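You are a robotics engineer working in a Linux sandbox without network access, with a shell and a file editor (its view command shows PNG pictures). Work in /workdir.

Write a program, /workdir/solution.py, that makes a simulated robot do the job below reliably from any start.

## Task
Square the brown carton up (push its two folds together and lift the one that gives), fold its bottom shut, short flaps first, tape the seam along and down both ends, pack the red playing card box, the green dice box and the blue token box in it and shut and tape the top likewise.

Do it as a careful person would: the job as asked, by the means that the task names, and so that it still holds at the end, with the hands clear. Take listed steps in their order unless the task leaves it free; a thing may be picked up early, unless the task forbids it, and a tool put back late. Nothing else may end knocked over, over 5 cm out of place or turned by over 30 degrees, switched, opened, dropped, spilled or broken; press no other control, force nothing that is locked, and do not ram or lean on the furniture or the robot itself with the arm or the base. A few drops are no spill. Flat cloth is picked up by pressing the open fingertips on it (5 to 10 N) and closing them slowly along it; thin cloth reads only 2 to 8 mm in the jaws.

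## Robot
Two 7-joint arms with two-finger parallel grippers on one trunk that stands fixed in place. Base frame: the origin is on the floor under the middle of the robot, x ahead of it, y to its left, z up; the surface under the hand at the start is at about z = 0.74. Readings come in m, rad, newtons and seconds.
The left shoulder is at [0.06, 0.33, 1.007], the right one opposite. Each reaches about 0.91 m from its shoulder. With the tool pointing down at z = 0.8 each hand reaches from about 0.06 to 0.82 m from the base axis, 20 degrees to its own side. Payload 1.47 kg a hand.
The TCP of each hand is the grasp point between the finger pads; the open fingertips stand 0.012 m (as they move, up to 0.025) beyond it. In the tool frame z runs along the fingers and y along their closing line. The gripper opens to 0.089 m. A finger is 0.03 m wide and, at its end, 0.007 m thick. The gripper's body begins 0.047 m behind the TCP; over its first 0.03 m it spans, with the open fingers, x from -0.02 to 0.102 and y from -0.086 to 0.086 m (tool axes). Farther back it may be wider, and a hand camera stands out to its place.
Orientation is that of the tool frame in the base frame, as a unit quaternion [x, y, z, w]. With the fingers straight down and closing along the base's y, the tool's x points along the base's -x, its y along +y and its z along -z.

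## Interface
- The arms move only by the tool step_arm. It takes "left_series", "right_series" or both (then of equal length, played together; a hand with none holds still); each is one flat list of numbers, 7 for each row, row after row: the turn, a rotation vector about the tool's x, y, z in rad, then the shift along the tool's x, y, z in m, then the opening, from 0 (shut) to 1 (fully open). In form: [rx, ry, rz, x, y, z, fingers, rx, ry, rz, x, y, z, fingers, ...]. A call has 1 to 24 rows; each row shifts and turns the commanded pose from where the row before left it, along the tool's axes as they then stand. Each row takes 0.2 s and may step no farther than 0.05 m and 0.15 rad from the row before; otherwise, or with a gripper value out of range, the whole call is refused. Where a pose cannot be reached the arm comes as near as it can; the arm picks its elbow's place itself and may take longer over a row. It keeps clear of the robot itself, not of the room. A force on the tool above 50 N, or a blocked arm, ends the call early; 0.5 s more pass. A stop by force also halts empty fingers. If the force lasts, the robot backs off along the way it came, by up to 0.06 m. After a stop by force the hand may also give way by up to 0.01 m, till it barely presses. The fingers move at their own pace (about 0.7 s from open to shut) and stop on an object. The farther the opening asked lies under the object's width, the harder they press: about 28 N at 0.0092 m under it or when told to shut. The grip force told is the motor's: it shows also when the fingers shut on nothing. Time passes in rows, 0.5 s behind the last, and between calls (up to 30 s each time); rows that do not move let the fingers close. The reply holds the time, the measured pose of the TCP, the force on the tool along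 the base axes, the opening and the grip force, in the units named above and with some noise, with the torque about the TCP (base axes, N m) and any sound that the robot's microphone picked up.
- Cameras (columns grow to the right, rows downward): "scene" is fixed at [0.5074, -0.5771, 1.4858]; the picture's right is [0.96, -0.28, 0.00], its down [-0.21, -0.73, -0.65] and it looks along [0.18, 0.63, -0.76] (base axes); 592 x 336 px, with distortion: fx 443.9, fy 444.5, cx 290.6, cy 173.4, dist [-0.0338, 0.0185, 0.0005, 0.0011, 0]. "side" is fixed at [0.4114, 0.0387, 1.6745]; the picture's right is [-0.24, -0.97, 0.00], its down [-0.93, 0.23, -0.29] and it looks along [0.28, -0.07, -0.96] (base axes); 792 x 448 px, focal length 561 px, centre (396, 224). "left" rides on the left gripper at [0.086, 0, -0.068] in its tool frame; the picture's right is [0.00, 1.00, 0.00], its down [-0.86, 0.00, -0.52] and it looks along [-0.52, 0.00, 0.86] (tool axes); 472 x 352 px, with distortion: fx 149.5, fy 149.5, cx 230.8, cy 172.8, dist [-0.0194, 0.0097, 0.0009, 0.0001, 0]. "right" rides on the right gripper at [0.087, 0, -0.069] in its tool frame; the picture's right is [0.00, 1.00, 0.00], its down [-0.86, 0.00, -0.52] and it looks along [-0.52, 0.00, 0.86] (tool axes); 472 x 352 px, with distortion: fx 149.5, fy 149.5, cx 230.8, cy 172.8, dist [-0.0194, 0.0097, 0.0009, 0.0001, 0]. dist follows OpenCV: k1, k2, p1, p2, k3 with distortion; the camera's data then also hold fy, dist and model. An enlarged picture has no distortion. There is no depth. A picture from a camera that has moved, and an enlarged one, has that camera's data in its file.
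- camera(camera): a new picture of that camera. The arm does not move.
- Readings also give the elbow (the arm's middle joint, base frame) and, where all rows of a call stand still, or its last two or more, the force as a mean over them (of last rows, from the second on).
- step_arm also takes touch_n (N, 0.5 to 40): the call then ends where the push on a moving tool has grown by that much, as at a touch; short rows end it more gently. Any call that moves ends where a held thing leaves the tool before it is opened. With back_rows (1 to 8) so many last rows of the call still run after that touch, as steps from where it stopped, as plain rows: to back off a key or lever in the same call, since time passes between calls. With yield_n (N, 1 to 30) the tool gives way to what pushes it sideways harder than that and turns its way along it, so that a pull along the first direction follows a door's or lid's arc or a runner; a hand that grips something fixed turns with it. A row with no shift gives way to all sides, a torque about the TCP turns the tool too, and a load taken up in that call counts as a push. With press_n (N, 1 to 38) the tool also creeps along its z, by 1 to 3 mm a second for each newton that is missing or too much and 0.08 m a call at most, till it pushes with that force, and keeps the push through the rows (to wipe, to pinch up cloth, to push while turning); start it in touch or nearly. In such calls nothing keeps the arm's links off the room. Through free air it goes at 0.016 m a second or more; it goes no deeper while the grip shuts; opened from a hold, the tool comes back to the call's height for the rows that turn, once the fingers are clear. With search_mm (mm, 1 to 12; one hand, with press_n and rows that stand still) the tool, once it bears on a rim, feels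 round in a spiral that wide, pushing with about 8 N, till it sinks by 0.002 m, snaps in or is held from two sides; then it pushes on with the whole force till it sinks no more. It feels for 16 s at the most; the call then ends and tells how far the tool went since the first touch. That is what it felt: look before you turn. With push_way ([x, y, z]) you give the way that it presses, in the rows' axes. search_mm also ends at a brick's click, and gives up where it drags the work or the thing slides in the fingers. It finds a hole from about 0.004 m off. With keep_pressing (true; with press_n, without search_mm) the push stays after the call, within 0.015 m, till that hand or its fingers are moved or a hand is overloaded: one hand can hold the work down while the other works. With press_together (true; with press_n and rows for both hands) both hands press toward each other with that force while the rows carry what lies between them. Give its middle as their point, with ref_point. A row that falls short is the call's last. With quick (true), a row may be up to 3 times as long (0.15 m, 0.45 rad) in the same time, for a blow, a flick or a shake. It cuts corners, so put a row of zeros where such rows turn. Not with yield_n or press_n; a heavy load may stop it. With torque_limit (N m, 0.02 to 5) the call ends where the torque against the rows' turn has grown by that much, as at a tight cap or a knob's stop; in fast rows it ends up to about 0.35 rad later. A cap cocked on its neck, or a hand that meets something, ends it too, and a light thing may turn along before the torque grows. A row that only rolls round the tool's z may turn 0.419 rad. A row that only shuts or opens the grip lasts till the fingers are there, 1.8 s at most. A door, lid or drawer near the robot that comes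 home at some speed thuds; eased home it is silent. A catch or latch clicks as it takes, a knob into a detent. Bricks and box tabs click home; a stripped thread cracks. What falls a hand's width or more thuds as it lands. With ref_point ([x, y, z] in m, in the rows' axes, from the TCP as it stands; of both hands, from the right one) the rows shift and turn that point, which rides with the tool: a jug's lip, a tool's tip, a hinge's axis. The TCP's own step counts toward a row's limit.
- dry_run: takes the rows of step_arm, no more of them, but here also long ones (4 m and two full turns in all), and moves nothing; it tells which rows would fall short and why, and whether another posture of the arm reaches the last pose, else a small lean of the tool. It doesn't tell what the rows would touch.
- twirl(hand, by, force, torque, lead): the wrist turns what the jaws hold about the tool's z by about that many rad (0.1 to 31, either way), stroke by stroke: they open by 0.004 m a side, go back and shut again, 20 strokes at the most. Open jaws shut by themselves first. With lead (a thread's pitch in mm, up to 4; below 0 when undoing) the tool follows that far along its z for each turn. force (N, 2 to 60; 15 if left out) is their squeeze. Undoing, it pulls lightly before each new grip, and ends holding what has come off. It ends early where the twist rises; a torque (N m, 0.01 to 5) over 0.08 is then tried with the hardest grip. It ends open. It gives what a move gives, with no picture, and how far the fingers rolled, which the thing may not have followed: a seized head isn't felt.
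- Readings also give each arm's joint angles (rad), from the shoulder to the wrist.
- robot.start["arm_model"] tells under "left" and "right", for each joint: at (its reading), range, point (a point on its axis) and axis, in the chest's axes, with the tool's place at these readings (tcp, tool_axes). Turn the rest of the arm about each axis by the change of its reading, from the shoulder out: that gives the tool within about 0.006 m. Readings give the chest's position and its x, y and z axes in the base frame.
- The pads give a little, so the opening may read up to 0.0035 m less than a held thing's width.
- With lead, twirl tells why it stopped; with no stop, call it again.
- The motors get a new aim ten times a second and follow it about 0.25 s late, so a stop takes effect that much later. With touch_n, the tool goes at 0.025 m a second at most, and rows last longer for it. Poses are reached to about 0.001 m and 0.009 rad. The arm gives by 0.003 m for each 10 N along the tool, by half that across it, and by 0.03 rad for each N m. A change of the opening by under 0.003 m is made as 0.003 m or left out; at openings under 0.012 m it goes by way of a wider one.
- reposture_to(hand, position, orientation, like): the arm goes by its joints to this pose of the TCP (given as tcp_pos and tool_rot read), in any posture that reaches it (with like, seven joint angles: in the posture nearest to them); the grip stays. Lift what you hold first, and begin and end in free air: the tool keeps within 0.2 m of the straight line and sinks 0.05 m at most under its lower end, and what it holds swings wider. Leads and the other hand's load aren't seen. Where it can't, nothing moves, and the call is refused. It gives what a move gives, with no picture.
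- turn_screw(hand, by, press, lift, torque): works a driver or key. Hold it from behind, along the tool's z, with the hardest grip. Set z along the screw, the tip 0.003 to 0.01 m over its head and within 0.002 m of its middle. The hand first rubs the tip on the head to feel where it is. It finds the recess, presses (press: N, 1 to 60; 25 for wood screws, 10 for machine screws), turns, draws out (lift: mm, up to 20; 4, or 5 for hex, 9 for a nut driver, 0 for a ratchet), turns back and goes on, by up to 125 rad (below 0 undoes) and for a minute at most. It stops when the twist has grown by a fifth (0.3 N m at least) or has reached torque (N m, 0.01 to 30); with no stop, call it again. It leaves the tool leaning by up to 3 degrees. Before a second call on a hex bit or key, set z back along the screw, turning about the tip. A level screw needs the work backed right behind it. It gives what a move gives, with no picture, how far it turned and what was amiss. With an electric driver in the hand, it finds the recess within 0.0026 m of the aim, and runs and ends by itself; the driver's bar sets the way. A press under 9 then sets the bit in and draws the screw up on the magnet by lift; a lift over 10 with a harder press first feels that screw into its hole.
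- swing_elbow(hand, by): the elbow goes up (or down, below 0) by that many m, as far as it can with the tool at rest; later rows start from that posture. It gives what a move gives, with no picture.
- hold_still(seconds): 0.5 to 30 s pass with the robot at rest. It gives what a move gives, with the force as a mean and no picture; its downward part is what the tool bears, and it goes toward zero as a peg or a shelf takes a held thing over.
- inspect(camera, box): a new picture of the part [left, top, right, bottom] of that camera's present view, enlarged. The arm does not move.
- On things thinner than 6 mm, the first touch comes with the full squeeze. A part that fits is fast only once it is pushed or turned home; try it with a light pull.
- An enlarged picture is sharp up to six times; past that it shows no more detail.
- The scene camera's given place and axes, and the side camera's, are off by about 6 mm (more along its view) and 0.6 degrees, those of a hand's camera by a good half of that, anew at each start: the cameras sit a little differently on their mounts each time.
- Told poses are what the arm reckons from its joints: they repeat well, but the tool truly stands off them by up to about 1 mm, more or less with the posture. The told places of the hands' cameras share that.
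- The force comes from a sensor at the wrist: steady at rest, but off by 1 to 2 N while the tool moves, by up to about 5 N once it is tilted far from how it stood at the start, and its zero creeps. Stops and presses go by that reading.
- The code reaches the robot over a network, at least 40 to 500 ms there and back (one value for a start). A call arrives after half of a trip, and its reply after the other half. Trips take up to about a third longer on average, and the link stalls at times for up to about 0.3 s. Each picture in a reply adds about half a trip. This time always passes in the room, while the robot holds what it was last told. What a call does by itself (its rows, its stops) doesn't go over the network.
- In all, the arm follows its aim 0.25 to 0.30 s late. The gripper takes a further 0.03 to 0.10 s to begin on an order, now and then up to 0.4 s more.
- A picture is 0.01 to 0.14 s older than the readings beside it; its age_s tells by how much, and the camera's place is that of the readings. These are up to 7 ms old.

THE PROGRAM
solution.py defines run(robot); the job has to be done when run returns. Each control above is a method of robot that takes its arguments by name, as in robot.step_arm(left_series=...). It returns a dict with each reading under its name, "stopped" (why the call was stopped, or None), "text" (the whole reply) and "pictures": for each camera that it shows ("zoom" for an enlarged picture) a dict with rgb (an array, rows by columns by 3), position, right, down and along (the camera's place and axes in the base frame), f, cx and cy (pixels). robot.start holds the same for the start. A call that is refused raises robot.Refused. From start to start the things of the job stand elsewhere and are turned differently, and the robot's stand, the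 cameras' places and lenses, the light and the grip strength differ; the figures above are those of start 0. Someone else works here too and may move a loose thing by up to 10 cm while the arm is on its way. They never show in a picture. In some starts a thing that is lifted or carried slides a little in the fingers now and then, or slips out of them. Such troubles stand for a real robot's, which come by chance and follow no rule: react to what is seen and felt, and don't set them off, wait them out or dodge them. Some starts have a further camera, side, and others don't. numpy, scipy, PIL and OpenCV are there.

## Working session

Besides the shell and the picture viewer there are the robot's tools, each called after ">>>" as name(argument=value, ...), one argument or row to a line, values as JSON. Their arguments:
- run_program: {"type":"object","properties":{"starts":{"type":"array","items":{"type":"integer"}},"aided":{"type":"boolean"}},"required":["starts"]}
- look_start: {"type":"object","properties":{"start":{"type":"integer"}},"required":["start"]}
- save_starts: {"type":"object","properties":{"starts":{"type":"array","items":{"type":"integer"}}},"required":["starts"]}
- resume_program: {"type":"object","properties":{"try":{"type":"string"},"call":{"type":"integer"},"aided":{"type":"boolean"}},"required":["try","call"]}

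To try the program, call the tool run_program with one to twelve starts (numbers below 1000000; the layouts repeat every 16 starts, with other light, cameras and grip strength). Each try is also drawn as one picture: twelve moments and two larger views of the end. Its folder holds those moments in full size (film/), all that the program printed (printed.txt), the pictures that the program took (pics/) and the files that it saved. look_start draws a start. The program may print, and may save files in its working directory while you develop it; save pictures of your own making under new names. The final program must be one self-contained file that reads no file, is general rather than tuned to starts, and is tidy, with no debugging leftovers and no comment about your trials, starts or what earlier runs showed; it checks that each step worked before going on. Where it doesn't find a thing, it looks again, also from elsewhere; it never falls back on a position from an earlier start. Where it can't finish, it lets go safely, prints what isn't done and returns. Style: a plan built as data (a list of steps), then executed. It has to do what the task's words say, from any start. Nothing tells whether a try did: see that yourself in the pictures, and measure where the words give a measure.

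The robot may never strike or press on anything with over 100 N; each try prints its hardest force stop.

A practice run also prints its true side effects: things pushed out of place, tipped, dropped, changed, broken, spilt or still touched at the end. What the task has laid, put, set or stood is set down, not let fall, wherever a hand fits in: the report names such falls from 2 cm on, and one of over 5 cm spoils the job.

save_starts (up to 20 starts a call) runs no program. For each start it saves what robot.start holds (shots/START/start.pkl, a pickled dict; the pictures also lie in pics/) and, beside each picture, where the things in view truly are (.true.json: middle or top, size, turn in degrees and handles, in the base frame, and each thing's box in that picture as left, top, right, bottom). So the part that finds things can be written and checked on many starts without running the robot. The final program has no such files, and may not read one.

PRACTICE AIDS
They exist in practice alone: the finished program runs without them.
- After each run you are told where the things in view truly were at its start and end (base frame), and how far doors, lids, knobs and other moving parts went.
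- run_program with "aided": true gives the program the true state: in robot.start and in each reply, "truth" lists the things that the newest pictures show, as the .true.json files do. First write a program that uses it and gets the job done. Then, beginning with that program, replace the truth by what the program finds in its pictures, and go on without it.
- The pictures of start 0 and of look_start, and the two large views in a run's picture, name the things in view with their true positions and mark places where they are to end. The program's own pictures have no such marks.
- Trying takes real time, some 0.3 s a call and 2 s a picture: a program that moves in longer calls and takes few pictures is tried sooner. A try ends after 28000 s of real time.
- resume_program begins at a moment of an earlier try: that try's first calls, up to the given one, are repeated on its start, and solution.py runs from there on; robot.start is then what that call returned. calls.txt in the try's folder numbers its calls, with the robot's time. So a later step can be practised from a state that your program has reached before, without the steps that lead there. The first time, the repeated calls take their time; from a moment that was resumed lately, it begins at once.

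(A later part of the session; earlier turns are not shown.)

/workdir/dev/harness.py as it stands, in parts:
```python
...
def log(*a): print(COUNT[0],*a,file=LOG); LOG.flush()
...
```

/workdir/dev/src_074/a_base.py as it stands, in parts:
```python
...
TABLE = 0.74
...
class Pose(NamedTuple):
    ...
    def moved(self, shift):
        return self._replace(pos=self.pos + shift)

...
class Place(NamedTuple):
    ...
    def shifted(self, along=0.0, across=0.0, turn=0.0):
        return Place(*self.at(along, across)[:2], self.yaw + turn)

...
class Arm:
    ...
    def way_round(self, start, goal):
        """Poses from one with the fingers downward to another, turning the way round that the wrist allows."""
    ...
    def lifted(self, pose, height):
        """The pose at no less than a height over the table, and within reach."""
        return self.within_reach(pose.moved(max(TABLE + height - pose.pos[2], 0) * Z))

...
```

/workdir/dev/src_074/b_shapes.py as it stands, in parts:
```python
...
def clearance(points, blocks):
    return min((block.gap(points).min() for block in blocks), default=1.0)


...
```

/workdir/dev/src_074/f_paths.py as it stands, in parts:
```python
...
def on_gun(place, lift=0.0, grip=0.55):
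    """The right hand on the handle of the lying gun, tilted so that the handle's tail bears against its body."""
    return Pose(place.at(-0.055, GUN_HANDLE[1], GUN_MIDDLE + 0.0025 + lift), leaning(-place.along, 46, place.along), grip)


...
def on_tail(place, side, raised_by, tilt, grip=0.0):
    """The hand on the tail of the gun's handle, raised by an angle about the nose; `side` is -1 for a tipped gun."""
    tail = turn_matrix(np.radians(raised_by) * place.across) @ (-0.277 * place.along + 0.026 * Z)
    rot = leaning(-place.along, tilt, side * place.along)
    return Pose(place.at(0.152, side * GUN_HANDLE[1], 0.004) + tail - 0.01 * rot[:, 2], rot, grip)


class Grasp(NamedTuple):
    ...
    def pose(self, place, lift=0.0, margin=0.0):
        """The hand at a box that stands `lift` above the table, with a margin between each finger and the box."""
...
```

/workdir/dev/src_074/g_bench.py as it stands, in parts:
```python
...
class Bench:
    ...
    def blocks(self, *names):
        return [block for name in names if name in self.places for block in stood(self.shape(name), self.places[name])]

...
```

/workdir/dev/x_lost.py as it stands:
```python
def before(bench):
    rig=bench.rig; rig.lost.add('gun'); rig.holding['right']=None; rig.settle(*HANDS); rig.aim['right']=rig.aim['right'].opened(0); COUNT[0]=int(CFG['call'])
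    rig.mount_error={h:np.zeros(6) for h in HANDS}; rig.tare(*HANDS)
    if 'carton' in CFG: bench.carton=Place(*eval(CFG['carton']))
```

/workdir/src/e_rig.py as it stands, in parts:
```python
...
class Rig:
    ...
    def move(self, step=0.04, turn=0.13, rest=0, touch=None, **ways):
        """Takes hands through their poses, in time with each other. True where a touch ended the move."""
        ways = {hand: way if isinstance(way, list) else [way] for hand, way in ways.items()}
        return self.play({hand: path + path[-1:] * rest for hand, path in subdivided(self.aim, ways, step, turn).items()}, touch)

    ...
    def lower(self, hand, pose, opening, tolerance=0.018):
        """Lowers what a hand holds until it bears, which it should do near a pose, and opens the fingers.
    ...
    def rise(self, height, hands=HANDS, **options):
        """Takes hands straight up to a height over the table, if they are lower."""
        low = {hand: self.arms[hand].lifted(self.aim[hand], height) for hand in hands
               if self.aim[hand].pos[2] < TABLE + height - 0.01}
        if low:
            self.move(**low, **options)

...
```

```bash
cd /workdir; ls runs/073_start78/film runs/072_start78/film runs/071_start78/film; cat runs/071_start78/printed.txt; grep -n "def on_tail" -A22 src/*.py; grep -n "def lower" -A22 dev/src_070/e_rig.py; grep -n "def move" -A62 dev/src_070/e_rig.py
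```

```text
runs/071_start78/film:
00_0s.png
01_39s.png
02_74s.png
03_116s.png
04_170s.png
05_243s.png
06_302s.png
07_420s.png
08_583s.png
09_725s.png
10_849s.png
11_952s.png

runs/072_start78/film:
00_0s.png
01_39s.png
02_74s.png
03_116s.png
04_170s.png
05_243s.png
06_302s.png
07_420s.png
08_583s.png
09_725s.png
10_849s.png
11_946s.png

runs/073_start78/film:
00_782s.png
01_824s.png
02_824s.png
03_868s.png
04_868s.png
05_917s.png
06_917s.png
07_968s.png
08_968s.png
09_1021s.png
10_1021s.png
11_1032s.png
take the tape gun again: the tape gun is not between the fingers
put the gun back for good: the tape gun is not between the fingers
put the gun back for good: the tape gun's handle meets something on its way down
put the gun back for good: the tape gun's handle meets something on its way down
put the gun back for good: the tape gun's handle meets something on its way down
The carton is packed and taped.
src/f_paths.py:141:def on_tail(place, side, raised_by, tilt, grip=0.0):
src/f_paths.py-142-    """The hand on the tail of the gun's handle, raised by an angle about the nose; `side` is -1 for a tipped gun."""
src/f_paths.py-143-    tail = turn_matrix(np.radians(raised_by) * place.across) @ (-0.277 * place.along + 0.026 * Z)
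src/f_paths.py-144-    rot = leaning(-place.along, tilt, side * place.along)
src/f_paths.py-145-    return Pose(place.at(0.152, side * GUN_HANDLE[1], 0.004) + tail - 0.01 * rot[:, 2], rot, grip)
src/f_paths.py-146-
src/f_paths.py-147-
src/f_paths.py-148-class Grasp(NamedTuple):
src/f_paths.py-149-    """How a hand holds a box of some size."""
src/f_paths.py-150-    hand: str
src/f_paths.py-151-    size: tuple
src/f_paths.py-152-    turn: float         # of the line that the fingers close along, against the box
src/f_paths.py-153-    tilt: float         # of the hand about that line
src/f_paths.py-154-    offset: float       # from the box's middle
src/f_paths.py-155-    turn_inside: float  # of that line against the carton
src/f_paths.py-156-
src/f_paths.py-157-    def pose(self, place, lift=0.0, margin=0.0):
src/f_paths.py-158-        """The hand at a box that stands `lift` above the table, with a margin between each finger and the box."""
src/f_paths.py-159-        place = place.shifted(turn=self.turn)
src/f_paths.py-160-        grip = min((self.size[int(self.turn) // 90 % 2] + 2 * margin) / FULL_OPENING, 1.0)
src/f_paths.py-161-        rot = leaning(place.across, self.tilt)
src/f_paths.py-162-        tips = place.at(0, self.offset, lift + max(self.size[2] - 0.016, 0.005 + 0.015 * abs(sin(self.tilt))))
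src/f_paths.py-163-        return Pose(tips - rot[:, 2] * tip_length(0.63), rot, grip)
111:    def lower(self, hand, pose, opening, tolerance=0.018):
112-        """Lowers what a hand holds until it bears, which it should do near a pose, and opens the fingers."""
113-        self.move(step=0.004, touch=3, **{hand: pose.moved(-0.008 * Z)})
114-        if self.aim[hand].pos[2] > pose.pos[2] + tolerance:
115-            raise Failure(f"the {TITLES[self.holding[hand]]} meets something on its way down")
116-        self.holding[hand] = None
117-        self.grip(**{hand: opening})
118-
119-    def back_off(self, hands):
120-        """Takes hands off what they press on and up into free air. They keep only what they are meant to hold."""
121-        self.settle(*hands)
122-        poses = {}
123-        for hand in hands:
124-            pose, force = self.aim[hand], np.maximum(self.force(hand), (-np.inf, -np.inf, 0))
125-            caught = not self.holding[hand] and self.width(hand) > pose.grip * FULL_OPENING + 0.002
126-            poses[hand] = pose.moved(0.015 * force / max(np.linalg.norm(force), 5)).opened(1.0 if caught else pose.grip)
127-        self.move(step=0.004, **poses)
128-        self.rise(FREE_AIR, hands, step=0.015)
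129-
130-    def settle(self, *hands):
131-        """In free air: takes the measured pose as the start of the next move, which then makes up for any drift."""
132-        self.aim.update({hand: self.measured(hand) for hand in hands})
133-
46:    def move(self, step=0.04, turn=0.13, rest=0, touch=None, **ways):
47-        """Takes hands through their poses, in time with each other. True where a touch ended the move."""
48-        ways = {hand: way if isinstance(way, list) else [way] for hand, way in ways.items()}
49-        return self.play({hand: path + path[-1:] * rest for hand, path in subdivided(self.aim, ways, step, turn).items()}, touch)
50-
51-    def play(self, paths, touch):
52-        arguments = {"touch_n": touch} if touch else {}
53-        while any(paths.values()):
54-            for hand, path in paths.items():
55-                rows = []
56-                for pose in path[:24]:
57-                    last, self.aim[hand] = self.aim[hand], pose
58-                    rows += [*turn_vector(last.rot.T @ pose.rot), *(pose.pos - last.pos) @ last.rot, pose.grip]
59-                arguments[hand + "_series"] = [float(number) for number in rows]
60-            reply = self.call("step_arm", **arguments)
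61-            stop = reply["stopped"]
62-            if stop or "out of reach" in reply["text"]:
63-                self.aim.update({hand: self.measured(hand) for hand in paths})
64-                if not stop:
65-                    raise Failure("a hand cannot reach its place")
66-                if "held thing left" not in stop:
67-                    if touch and "as much as was asked" in stop:
68-                        return True
69-                    raise Failure("the arm was stopped: " + stop)
70-                self.check_holds()
71-                row = re.search(r"row (\d+)", stop)
72-                done = int(row.group(1)) if row else 24
73-                return self.move(step=0.02, touch=touch, **{hand: path[done:] or path[-1:] for hand, path in paths.items()})
74-            self.check_holds()
75-            paths = {hand: path[24:] for hand, path in paths.items()}
76-        return False
77-
78-    def check_holds(self):
79-        for hand, name in self.holding.items():
80-            if name and self.width(hand) < self.aim[hand].grip * FULL_OPENING + 0.0015:
81-                self.holding[hand] = None
82-                self.lost.add(name)
83-                raise Failure(f"the {TITLES[name]} is not between the fingers")
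84-
85-    def shift(self, hand, by, **options):
86-        return self.move(**{hand: self.aim[hand].moved(by)}, **options)
87-
88-    def bear(self, poses_at, gaps, force, deepest):
89-        """Narrows a gap for each hand in `poses_at(gap)` until they push with a force. Returns these gaps."""
90-        outward = {hand: unit(pose.pos - poses_at(0)[hand].pos) for hand, pose in poses_at(0.01).items()}
91-        gaps, give, last = np.broadcast_to(gaps, len(outward)), 0.00045, None
92-        for _ in range(10):
93-            self.move(step=0.004, rest=2, **{hand: poses_at(gap)[hand] for hand, gap in zip(outward, gaps)})
94-            missing = force - np.array([self.force(hand) @ way for hand, way in outward.items()])
95-            if abs(missing.mean()) < 1.5:
96-                return gaps
97-            if gaps.max() <= deepest and missing.mean() > 0:
98-                break
99-            if last and missing.mean() * last < 0:
100-                give /= 1 - missing.mean() / last
101-            gaps, last = np.maximum(gaps - np.clip(missing * give, -0.005, 0.005), deepest), missing.mean()
102-        raise Failure("the hands do not meet what they should press on")
103-
104-    def grip(self, **openings):
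105-        self.move(**{hand: self.aim[hand].opened(grip) for hand, grip in openings.items()})
106-
107-    def seize(self, hand, name, grip):
108-        self.holding[hand] = name
```

View /workdir/runs/073_start78/film.png

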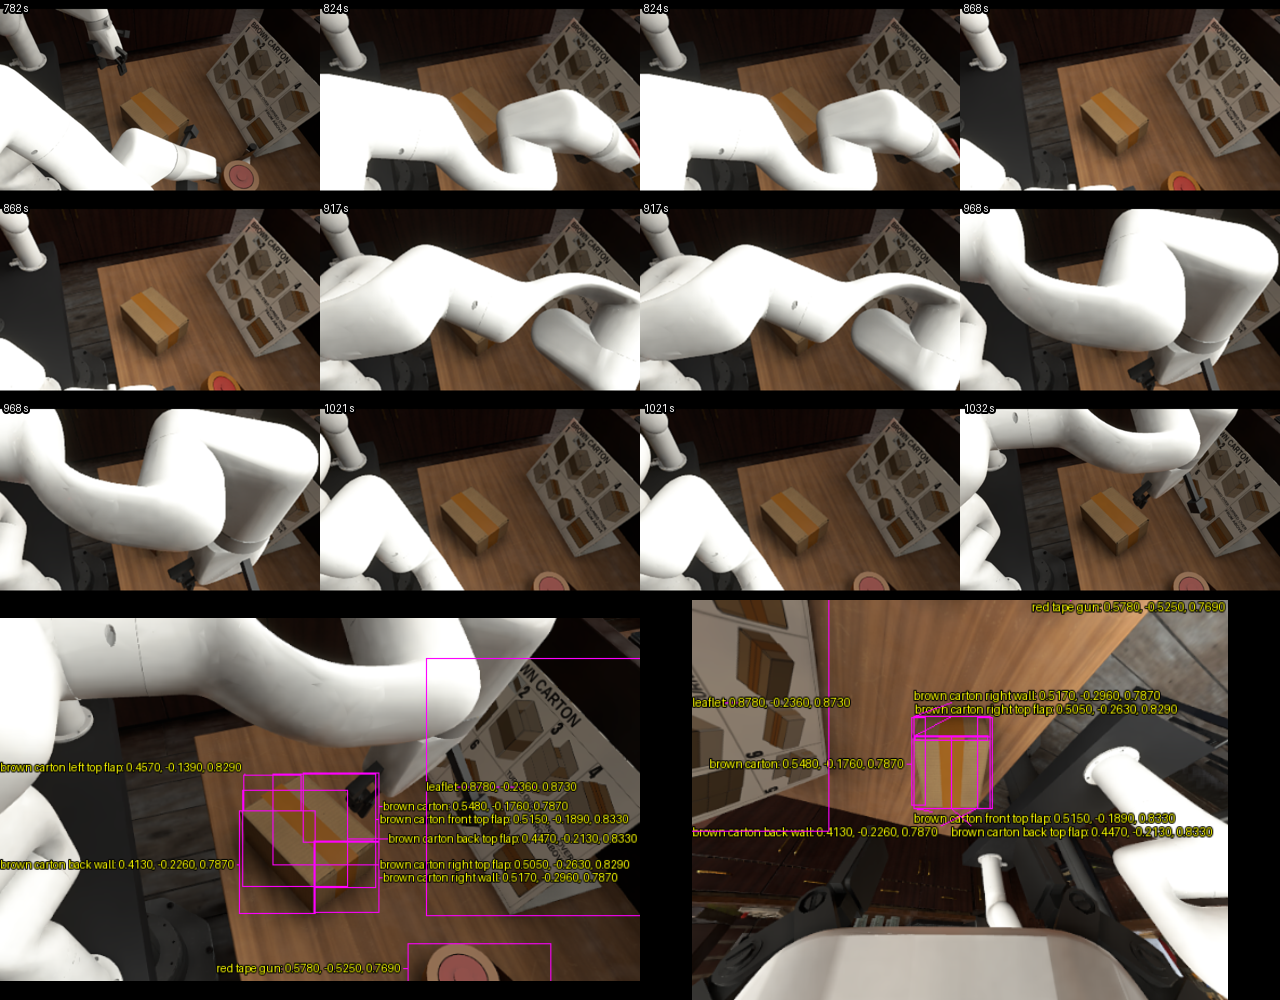

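```bash
cd /workdir; grep -nE "^ ?(41[0-9]|42[0-9]|47[0-9]|48[0-9])\b" runs/073_start78/calls.txt | cut -c1-260; head -5 runs/073_start78/calls.txt | cut -c1-200; cat dev/harness.py
```

```text
410:410 796.5 s step_arm
411:411 796.6 s inspect
412:412 799.0 s step_arm
413:413 806.1 s step_arm
414:414 807.2 s step_arm
415:415 812.6 s step_arm
416:416 816.5 s step_arm
417:417 818.7 s step_arm
418:418 824.0 s step_arm
419:419 826.6 s step_arm
420:420 832.1 s step_arm
421:421 838.6 s step_arm
422:422 839.8 s step_arm
423:423 842.1 s step_arm
424:424 843.2 s step_arm
425:425 844.1 s step_arm
426:426 848.1 s step_arm
427:427 849.7 s step_arm
428:428 854.0 s step_arm
429:429 856.7 s step_arm
470:470 983.6 s step_arm
471:471 989.1 s step_arm
472:472 993.1 s step_arm
473:473 995.2 s step_arm
474:474 1000.3 s step_arm
475:475 1002.9 s step_arm
476:476 1009.2 s step_arm
477:477 1014.7 s step_arm
478:478 1015.9 s step_arm
479:479 1021.3 s step_arm
480:480 1023.3 s step_arm
481:481 1025.6 s step_arm
482:482 1025.7 s inspect
483:483 1028.3 s step_arm
484:484 1032.0 s step_arm
1 1.1 s step_arm
2 6.5 s step_arm
3 10.4 s step_arm
4 10.5 s inspect
5 10.7 s inspect
import pickle, os, sys, time, glob, traceback
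np.set_printoptions(precision=4, suppress=True, linewidth=170)
TRUTH={}; SEEN={}; COUNT=[0]; VIEWS=[]; BENCH=[None]; LOG=open('log.txt','w'); BRIEF=[]
def log(*a): print(COUNT[0],*a,file=LOG); LOG.flush()
def _note(r):
    for t in r.get('truth') or []:
        k=t['name'].replace('brown carton ',''); TRUTH[k]=t; SEEN[k]=COUNT[0]
_call=Rig.call
def _where():
    fs=[f for f in traceback.extract_stack() if f.name not in('_where','_call2','play','move','call','<module>','shift','grip','run','perform','<lambda>','<listcomp>','_picture2','picture','wrapped') and f.filename==_call.__code__.co_filename]
    return '>'.join(f.name for f in fs[:3])+''
def _call2(s,name,**a):
    try: r=_call(s,name,**a)
    except s.robot.Refused as e: log('REFUSED',name,str(e)[:200]); COUNT[0]+=int(CFG.get('refcount',0)); raise
    COUNT[0]+=1; _note(r)
    if name!='inspect':
        extra=[l for l in r['text'].split('\n') if not l.startswith(('t:','left_','right_','chest','left joints','right joints','stops so far'))]
        hs=[h for h in HANDS if h+'_series' in a or a.get('hand')==h]
        log('t%.0f'%r['t'],_where(),*['%s F%s w%.1f/%.0f e%.1f sw%.0f q%s'%(h[0].upper(),np.round(s.force(h),1),1e3*s.width(h),r[h+'_grasp_force'],1e3*np.linalg.norm(s.measured(h).pos-s.aim[h].pos),s.arms[h].swivel(s.joints(h)),np.round(s.joints(h)[4:],1)) for h in hs],('TEXT '+' | '.join(extra)[:260]) if extra else '')
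    return r
Rig.call=_call2
_picture=Rig.picture
def _picture2(s,hand,*a,**k):
    v=_picture(s,hand,*a,**k); v.pose=s.measured(hand); v.hand=hand; VIEWS.append(v); del VIEWS[:-8]; return v
Rig.picture=_picture2
def plain(o):
    if isinstance(o,(Pose,Place,Block,Fit,Grasp)): return ('@',type(o).__name__,[plain(x) for x in o])
    if isinstance(o,(Rig,Bench,Arm,View)): return ('@@',type(o).__name__,{k:plain(v) for k,v in o.__dict__.items() if k not in('robot','tones','unhidden','obstacles','troubles')})
    if isinstance(o,dict): return {k:plain(v) for k,v in o.items() if k not in('pictures','truth')}
    if isinstance(o,list) or type(o) is tuple and any(isinstance(x,Place) for x in o): return [plain(v) for v in o]
    return o
def rich(o):
    if isinstance(o,tuple) and len(o)==3 and isinstance(o[0],str) and o[0]=='@': return None if o[1]=='Grasp' and len(o[2])<6 else globals()[o[1]](*[rich(x) for x in o[2]])
    if isinstance(o,tuple) and len(o)==3 and isinstance(o[0],str) and o[0]=='@@':
        x=object.__new__(globals()[o[1]]); x.__dict__.update(rich(o[2])); return x
    if isinstance(o,dict): return {k:rich(v) for k,v in o.items()}
    if isinstance(o,list): return [rich(v) for v in o]
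    return o
def fresh(n=2): return {k:t for k,t in TRUTH.items() if SEEN[k]>COUNT[0]-n}
def keep(tag,views,**more):
    b=BENCH[0]
    pickle.dump(plain(dict(tag=tag,views=list(views),truth=fresh(len(views)),T=fresh(len(views)),bench={k:v for k,v in b.__dict__.items() if k!='rig'},**more)),open('shot_%04d_%s.pkl'%(COUNT[0],tag),'wb'))
exec(open('/workdir/dev/truth.py').read())
_fit=Bench.fit_carton
def _fit2(s,views,reach,turn,choices):
    t=time.process_time(); f=_fit(s,views,reach,turn,choices); keep('carton',views,args=[reach,turn,choices],fit=f)
    log('FIT',s.stance,'n%d'%len(views),'at',np.round(f.place,3),'sup %.2f'%f.support,dict(zip(choices,np.round(f.angles).astype(int).tolist())),carton_error(fresh(len(views)),s,f),'%.1fs'%(time.process_time()-t)); return f
Bench.fit_carton=_fit2
_sight=Bench.sight
def _sight2(s,name,*a,**k):
    r=_sight(s,name,*a,**k); keep(name,VIEWS[-1:]); T=fresh(1).get(NAMES[name])
    log('SIGHT',name,r,'tipped'*bool(s.tipped.get(name)),np.round(s.places[name],3),'err',err(s.places[name],Place(*T['centre'][:2],T['yaw']),360 if name=='gun' else 180) if T else '?'); return r
Bench.sight=_sight2
def _sig(r): return np.r_[r['t']/100,r['left_tcp_pos'],r['right_tcp_pos']]
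def run(robot):
    first=0; t0=time.time()
    if robot.start['t']>0.5:
        fs=glob.glob('/workdir/dev/st/*.st'); f=min(fs,key=lambda f:(round(np.linalg.norm(np.array(os.path.basename(f)[:-3].split('_'),float)-_sig(robot.start)),3),-os.path.getmtime(f)))
        f='/workdir/runs/'+CFG['state']+'.st' if 'state' in CFG else f
        bench,first,COUNT[0],tr=pickle.load(open(f,'rb')); bench=rich(bench); bench.rig.robot=robot; bench.rig.troubles=(Failure,robot.Refused); bench.packed=list(bench.packed); bench.rig.__dict__.setdefault('lost',set()); bench.__dict__.setdefault('home',bench.places.get('gun')); bench.rig.reading.update(robot.start); TRUTH.update(tr); SEEN.update(dict.fromkeys(tr,-9))
        log('resumed',os.path.basename(f),_sig(robot.start))
        for o,n in((bench,Bench(bench.rig)),):
            for k,v in n.__dict__.items(): o.__dict__.setdefault(k,v)
        bench.rig.obstacles=partial(bench.blocks,'carton','leaflet')
    else: bench=Bench(Rig(robot))
    BENCH[0]=bench; _note(robot.start)
    globals()['ATTEMPTS']=int(CFG.get('tries',ATTEMPTS))
    try:
        if 'before' in globals(): before(bench)
        for i in range(first,len(PLAN)+1):
            pickle.dump((plain(bench),i,COUNT[0],TRUTH),open('/workdir/dev/st/'+'_'.join('%.4f'%x for x in _sig(bench.rig.reading))+'.st','wb'))
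            pickle.dump((plain(bench),i,COUNT[0],TRUTH),open('%d.st'%i,'wb'))
            BRIEF.append('%d@%d'%(i,COUNT[0]))
            if i>=int(CFG.get('stop',len(PLAN))): break
            log('=====',i,PLAN[i].title)
            if not perform(bench,PLAN[i]): print('GAVE UP',i,PLAN[i].title); break
        if 'after' in globals(): after(bench)
    except Exception: print('CRASH',repr(sys.exc_info()[1])[:200],*['%s:%d'%(f.name,f.lineno) for f in traceback.extract_tb(sys.exc_info()[2])])
    print(' '.join(BRIEF),'t %.0f real %.0f'%(bench.rig.reading['t'],time.time()-t0))
_inhand=Bench.in_hand
def _inhand2(s,hand,grasped):
    name=s.rig.holding[hand]; r=None
    try: r=_inhand(s,hand,grasped); return r
    finally:
        p=s.rig.measured(hand); keep('held'+name,VIEWS[-1:],grasped=grasped); T=fresh(1).get(NAMES[name])
        if r is not None:
            c=p.pos+p.rot@(r.pos+r.rot@((GUN_MIDDLE if name=='gun' else BOXES[name][2]/2)*Z))
            log('HELD',name,'slip',np.round(1e3*(grasped.rot@r.pos+grasped.pos-TABLE*Z),1),np.round(np.degrees(turn_vector(grasped.rot@r.rot)),1),'err',np.round(1e3*(c-T['centre']),1) if T else '?')
Bench.in_hand=_inhand2

_cg=choose_grasp
def choose_grasp(b,c):
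    r=_cg(b,c); log('GRASP',c,'%.1f'%r[0],r[1] and '%s %s way %d tilt %d off %.3f in %d'%r[1]); return r

_letgo=let_go
def let_go(b):
    log('TROUBLE',repr(sys.exc_info()[1]),'<'.join('%s:%d'%(f.name,f.lineno) for f in traceback.extract_tb(sys.exc_info()[2])[:0:-1])); _letgo(b)
_ct=seam_is_taped
def seam_is_taped(b):
    r=_ct(b); keep('tape',VIEWS[-2:]); log('SEAM',r); return r
_me=mount_errors
def mount_errors(shots,outline):
    r=_me(shots,outline); keep('mount',[s[2] for s in shots],fits=[s[3] for s in shots]); log('MOUNT',*[np.round(1e3*r[h],1) for h in HANDS]); return r
_si=shows_inside
def shows_inside(b,c):
    r=_si(b,c); keep('inside'+c,VIEWS[-1:]); T=fresh(1).get(NAMES[c]); log('INSIDE',c,r,np.round(b.carton.local(b.places[c].at()),3),'true',T and np.round(b.carton.local(T['centre']),3)); return r
```

```bash
cd /workdir; cp dev/src_070/*.py src/; cat > dev/x_slide.py <<'EOF'
def lay_gun(bench):
    rig, arm = bench.rig, bench.rig.arms["right"]
    laying = [on_tail(bench.home.shifted(-0.06), 1, angle, 46) for angle in range(90, 0, -15)]
    passing = np.linspace(rig.aim["right"].pos, laying[0].pos) * (1, 1, 0) + (TABLE + 0.08) * Z
    height = 0.37 if clearance(passing, bench.blocks("carton")) > 0.12 else 0.33 + bench.top
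    rig.rise(height, ["right"], step=0.015)
    way = arm.way_round(rig.aim["right"], arm.lifted(laying[0], height))
    rig.move(step=0.02, turn=0.08, right=[*way, laying[0].moved(0.04 * Z)])
    rig.move(step=0.004, touch=2, right=laying[0])
    slack = rig.aim["right"].pos - laying[0].pos
    rig.move(step=0.008, right=[pose.moved(slack) for pose in laying])
    rig.robot.camera(camera='right'); rig.robot.camera(camera='scene')
    a, b = rig.aim['right'], on_tail(bench.home, 1, 3, 46)
    for k in range(1, 9):
        log('SLIDE', k)
        if rig.move(step=0.004, touch=12, right=a.moved((b.pos - a.pos) * k / 8)): break
        if k in (3, 5, 8): rig.robot.camera(camera='right')
    rig.lower("right", on_tail(bench.home, 1, 0, 46), 0.55)
    rig.move(step=0.02, right=on_gun(bench.home, 0.14))
    bench.places["gun"] = bench.home
EOF
cd dev; python build.py x_lost.py x_slide.py state=059_start14/22 call=405 carton=.481,-.202,-69 stop=23 tries=3; grep -n "ATTEMPTS" ../src/*.py; cat ../src/z_plan.py
```

```text
../src/z_plan.py:42:ATTEMPTS = 6
../src/z_plan.py:72:    for bench.attempt in range(ATTEMPTS):


# ---------------------------------------------------------------------------- the plan

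def take_hands_clear(bench):
    bench.rig.rise(FREE_AIR)


class Step(NamedTuple):
    title: str
    action: object
    arguments: tuple = ()


PLAN = [
    Step("find the carton", find_carton),
    Step("find the tape gun, the boxes and the free room", find_the_rest),
    Step("clear a place to work", clear_work_place),
    Step("slide the carton clear", make_room),
    Step("square the carton", square),
    Step("stand it bottom up", roll, ("on flaps",)),
    Step("fold the bottom's short flaps", fold_short_flaps),
    Step("fold the bottom's long flaps", fold_long_flaps),
    Step("take the tape gun", take_gun),
    Step("tape the bottom", tape),
    Step("put the gun back", return_gun),
    Step("look the bottom over", look_over),
    Step("lay the carton on its side", roll, ("lying",)),
    Step("stand it upright", roll, ("upright",)),
    Step("spread the top's long flaps", spread_flaps),
    Step("pack the red playing card box", pack, ("red",)),
    Step("pack the green dice box", pack, ("green",)),
    Step("pack the blue token box", pack, ("blue",)),
    Step("fold the top's short flaps", fold_short_flaps),
    Step("fold the top's long flaps", fold_long_flaps),
    Step("take the tape gun again", take_gun),
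    Step("tape the top", tape),
    Step("put the gun back for good", return_gun),
    Step("look the top over", look_over),
    Step("take the hands clear", take_hands_clear),
]
ATTEMPTS = 6


def let_go(bench):
    """Takes the hands off the work: the tape gun first, while the left hand still steadies the carton."""
    rig = bench.rig
    for hands in (["right"], ["left"]) if rig.holding["right"] == "gun" else (HANDS,):
        with suppress(*rig.troubles):
            rig.back_off(hands)


def empty_hands(bench):
    for name in filter(None, list(bench.rig.holding.values())):
        if name in BOXES:
            return_box(bench, name)
        else:
            return_gun(bench)


def restore(bench):
    """Brings the standing carton back to the work place if it has got far from it."""
    if bench.stance != "lying":
        goal = work_place(bench)
        if bench.carton.distance(goal) > 0.04 or abs(bench.carton.yaw - goal.yaw) > 12:
            empty_hands(bench)
            roll(bench, bench.stance)


def perform(bench, step):
    """Tries a step a few times, each time from what is then to be seen. True if it worked."""
    for bench.attempt in range(ATTEMPTS):
        try:
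            if bench.attempt % 2:
                restore(bench)
            step.action(bench, *step.arguments)
            return True
        except bench.rig.troubles as trouble:
            print(f"{step.title}: {trouble}")
            let_go(bench)
    return False


def run(robot):
    bench = Bench(Rig(robot))
    for index, step in enumerate(PLAN):
        if not perform(bench, step):
            perform(bench, Step("put down what the hands hold", empty_hands))
            print("Not done: " + "; ".join(step.title for step in PLAN[index:]))
            return
    print("The carton is packed and taped.")
```

>>> resume_program(
  try="071_start78",
  call=405,
)

```text
start 78: the program ran to its end; ended at 864 s after 36 calls; force stops 0; side effects: none; picture: runs/074_start78/film.png
truly, at the start (base frame, m): brown carton middle [0.485, -0.122, 0.742], turned -60.0 degrees; red playing card box middle [0.495, 0.088, 0.75], turned 79.0 degrees; brown carton inside top [0.451, -0.141, 0.813], turned -60.0 degrees; green dice box middle [0.609, 0.093, 0.758], turned -105.0 degrees; blue token box middle [0.709, 0.042, 0.756], turned 151.0 degrees; brown carton back bottom flap middle [0.484, -0.283, 0.751], turned to 0.0 degrees (shut 90.0, open 0.0); brown carton front bottom flap middle [0.415, -0.162, 0.742], turned to 0.0 degrees (shut 90.0, open 0.0); brown carton left bottom flap middle [0.403, -0.134, 0.748], turned to 0.0 degrees (shut 90.0, open 0.0); brown carton back wall middle [0.555, -0.243, 0.751], turned to 178.0 degrees (shut 90.0, open 0.0); brown carton left wall middle [0.47, -0.095, 0.748], turned to 2.0 degrees (shut 90.0, open 0.0); brown carton left top flap middle [0.537, -0.057, 0.748], turned to 0.0 degrees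 (shut 90.0, open 0.0); brown carton back top flap middle [0.625, -0.203, 0.751], turned to 0.0 degrees (shut 90.0, open 0.0); brown carton front top flap middle [0.556, -0.081, 0.742], turned to 0.0 degrees (shut 90.0, open 0.0)
truly, at the end (base frame, m): brown carton middle [0.548, -0.176, 0.787], turned -69.0 degrees; brown carton right top flap middle [0.505, -0.263, 0.829], turned to 90.0 degrees (shut 90.0, open 0.0); brown carton front top flap middle [0.515, -0.189, 0.833], turned to 90.3 degrees (shut 90.0, open 0.0); brown carton back top flap middle [0.447, -0.213, 0.833], turned to 90.3 degrees (shut 90.0, open 0.0); brown carton right wall middle [0.517, -0.296, 0.787], turned to 90.5 degrees (shut 90.0, open 0.0); brown carton left top flap middle [0.457, -0.139, 0.829], turned to 90.0 degrees (shut 90.0, open 0.0); brown carton back wall middle [0.413, -0.226, 0.787], turned to 89.5 degrees (shut 90.0, open 0.0); red tape gun middle [0.577, -0.527, 0.769], turned -7.0 degrees; brown carton left wall middle [0.445, -0.106, 0.787], turned to 90.5 degrees (shut 90.0, open 0.0); leaflet middle [0.878, -0.236, 0.873], turned -93.0 degrees
truly, parts that move: brown carton back bottom flap turns from 90 (shut) to 0 (open) degrees: 0 at the start, 0 to 0 on the way, 0 at the end; brown carton front bottom flap turns from 90 (shut) to 0 (open) degrees: 0 at the start, 0 to 0 on the way, 0 at the end; brown carton left bottom flap turns from 90 (shut) to 0 (open) degrees: 0 at the start, 0 to 0 on the way, 0 at the end; brown carton back wall turns from 90 (shut) to 0 (open) degrees: 178 at the start, 89.5 to 178 on the way, 89.5 at the end; brown carton left wall turns from 90 (shut) to 0 (open) degrees: 2 at the start, 2 to 90.5 on the way, 90.5 at the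 end; brown carton left top flap turns from 90 (shut) to 0 (open) degrees: 0 at the start, 0 to 90 on the way, 90 at the end; brown carton back top flap turns from 90 (shut) to 0 (open) degrees: 0 at the start, 0 to 90.3 on the way, 90.3 at the end; brown carton front top flap turns from 90 (shut) to 0 (open) degrees: 0 at the start, 0 to 90.3 on the way, 90.3 at the end
22@405 23@436 t 864 real 124
```

```bash
cd /workdir; cp dev/solution_070.py solution.py; cut -c1-200 runs/074_start78/log.txt | tail -32; ls runs/074_start78/pics
```

```text
413 t806 return_gun>recover_gun>hang_gun R F[ 0.  -0.2  0.2] w40.0/0 e0.9 sw44 q[-0.9  1.2 -1.3] 
414 t808 return_gun>recover_gun>hang_gun R F[ 0.  -0.3  0. ] w22.1/28 e1.1 sw44 q[-0.8  1.2 -1.3] 
415 t813 return_gun>recover_gun>hang_gun R F[-0.2 -0.5 -4.5] w22.1/28 e0.5 sw43 q[-0.7  1.5 -1.2] 
416 t817 return_gun>recover_gun>hang_gun R F[ 0.2 -0.4 -3.8] w22.1/28 e1.3 sw43 q[-0.7  1.6 -1. ] 
417 t819 return_gun>recover_gun>lay_gun R F[-0.1 -0.3 -4. ] w22.1/28 e1.3 sw39 q[-0.5  1.7 -1. ] 
418 t825 return_gun>recover_gun>lay_gun R F[ 0.   0.3 -3.7] w22.1/28 e1.3 sw17 q[-0.2  0.3 -0.2] 
419 t827 return_gun>recover_gun>lay_gun R F[-0.1 -0.1 -4. ] w22.1/28 e0.7 sw18 q[-0.2  0.2 -0.2] 
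420 t833 return_gun>recover_gun>lay_gun R F[-0.3 -0.3 -4.1] w22.1/29 e1.0 sw23 q[-0.3  0.1 -0.2] 
421 t839 return_gun>recover_gun>lay_gun R F[-0.7 -0.4  0.5] w22.1/28 e1.7 sw58 q[-2.   0.3  0.8] 
422 t840 return_gun>recover_gun>lay_gun R F[ 0.1 -0.6  0.2] w22.1/28 e1.8 sw61 q[-2.1  0.3  0.8] 
422 SLIDE 1
423 t842 return_gun>recover_gun>lay_gun R F[-1.8  0.   0.1] w22.1/28 e1.8 sw62 q[-2.2  0.3  0.8] 
423 SLIDE 2
424 t843 return_gun>recover_gun>lay_gun R F[-1.1  0.  -0.1] w22.1/28 e1.2 sw64 q[-2.2  0.3  0.8] 
424 SLIDE 3
425 t845 return_gun>recover_gun>lay_gun R F[-1.4  0.1  0. ] w22.1/27 e1.2 sw65 q[-2.3  0.4  0.8] 
425 SLIDE 4
426 t846 return_gun>recover_gun>lay_gun R F[-1.   0.1 -0.3] w22.1/28 e1.3 sw67 q[-2.3  0.4  0.8] 
426 SLIDE 5
427 t847 return_gun>recover_gun>lay_gun R F[-1.4  0.1  0. ] w22.1/28 e1.3 sw68 q[-2.3  0.4  0.8] 
427 SLIDE 6
428 t849 return_gun>recover_gun>lay_gun R F[-1.   0.  -0.3] w22.1/28 e1.2 sw69 q[-2.3  0.4  0.9] 
428 SLIDE 7
429 t850 return_gun>recover_gun>lay_gun R F[-0.8 -0.1 -0.2] w22.1/28 e1.4 sw70 q[-2.4  0.5  0.9] 
429 SLIDE 8
430 t851 return_gun>recover_gun>lay_gun R F[-0.8 -0.2 -0.5] w22.1/28 e1.6 sw71 q[-2.4  0.5  0.9] 
431 t853 return_gun>recover_gun>lay_gun R F[-0.5 -0.5 -1. ] w22.1/28 e5.0 sw73 q[-2.5  0.5  0.9] TEXT stopped in row 6 (right hand): the force on the tool changed by as much as was asked; the commande
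432 t855 return_gun>recover_gun>lay_gun R F[-0.2 -0.1 -0.1] w48.9/0 e0.6 sw72 q[-2.4  0.5  0.9] 
433 t858 return_gun>recover_gun>lay_gun R F[ 0.  -0.3 -0.2] w48.9/0 e4.9 sw64 q[-1.8  0.5  0.7] 
434 SIGHT gun True  [  0.58   -0.524 353.474] err ?
435 t861 return_gun>rise R F[-0.2 -0.5 -0.1] w48.9/0 e7.7 sw68 q[-1.2  0.8  0.4] 
436 t864 return_gun>approach R F[-0.3 -0.6 -0.4] w88.9/0 e7.0 sw29 q[-0.2  1.6  1.4] 
459_zoom.json
459_zoom.png
460_zoom.json
460_zoom.png
464_zoom.json
464_zoom.png
477_right.json
477_right.png
478_scene.json
478_scene.png
482_right.json
482_right.png
485_right.json
485_right.png
489_right.json
489_right.png
493_zoom.json
493_zoom.png
```

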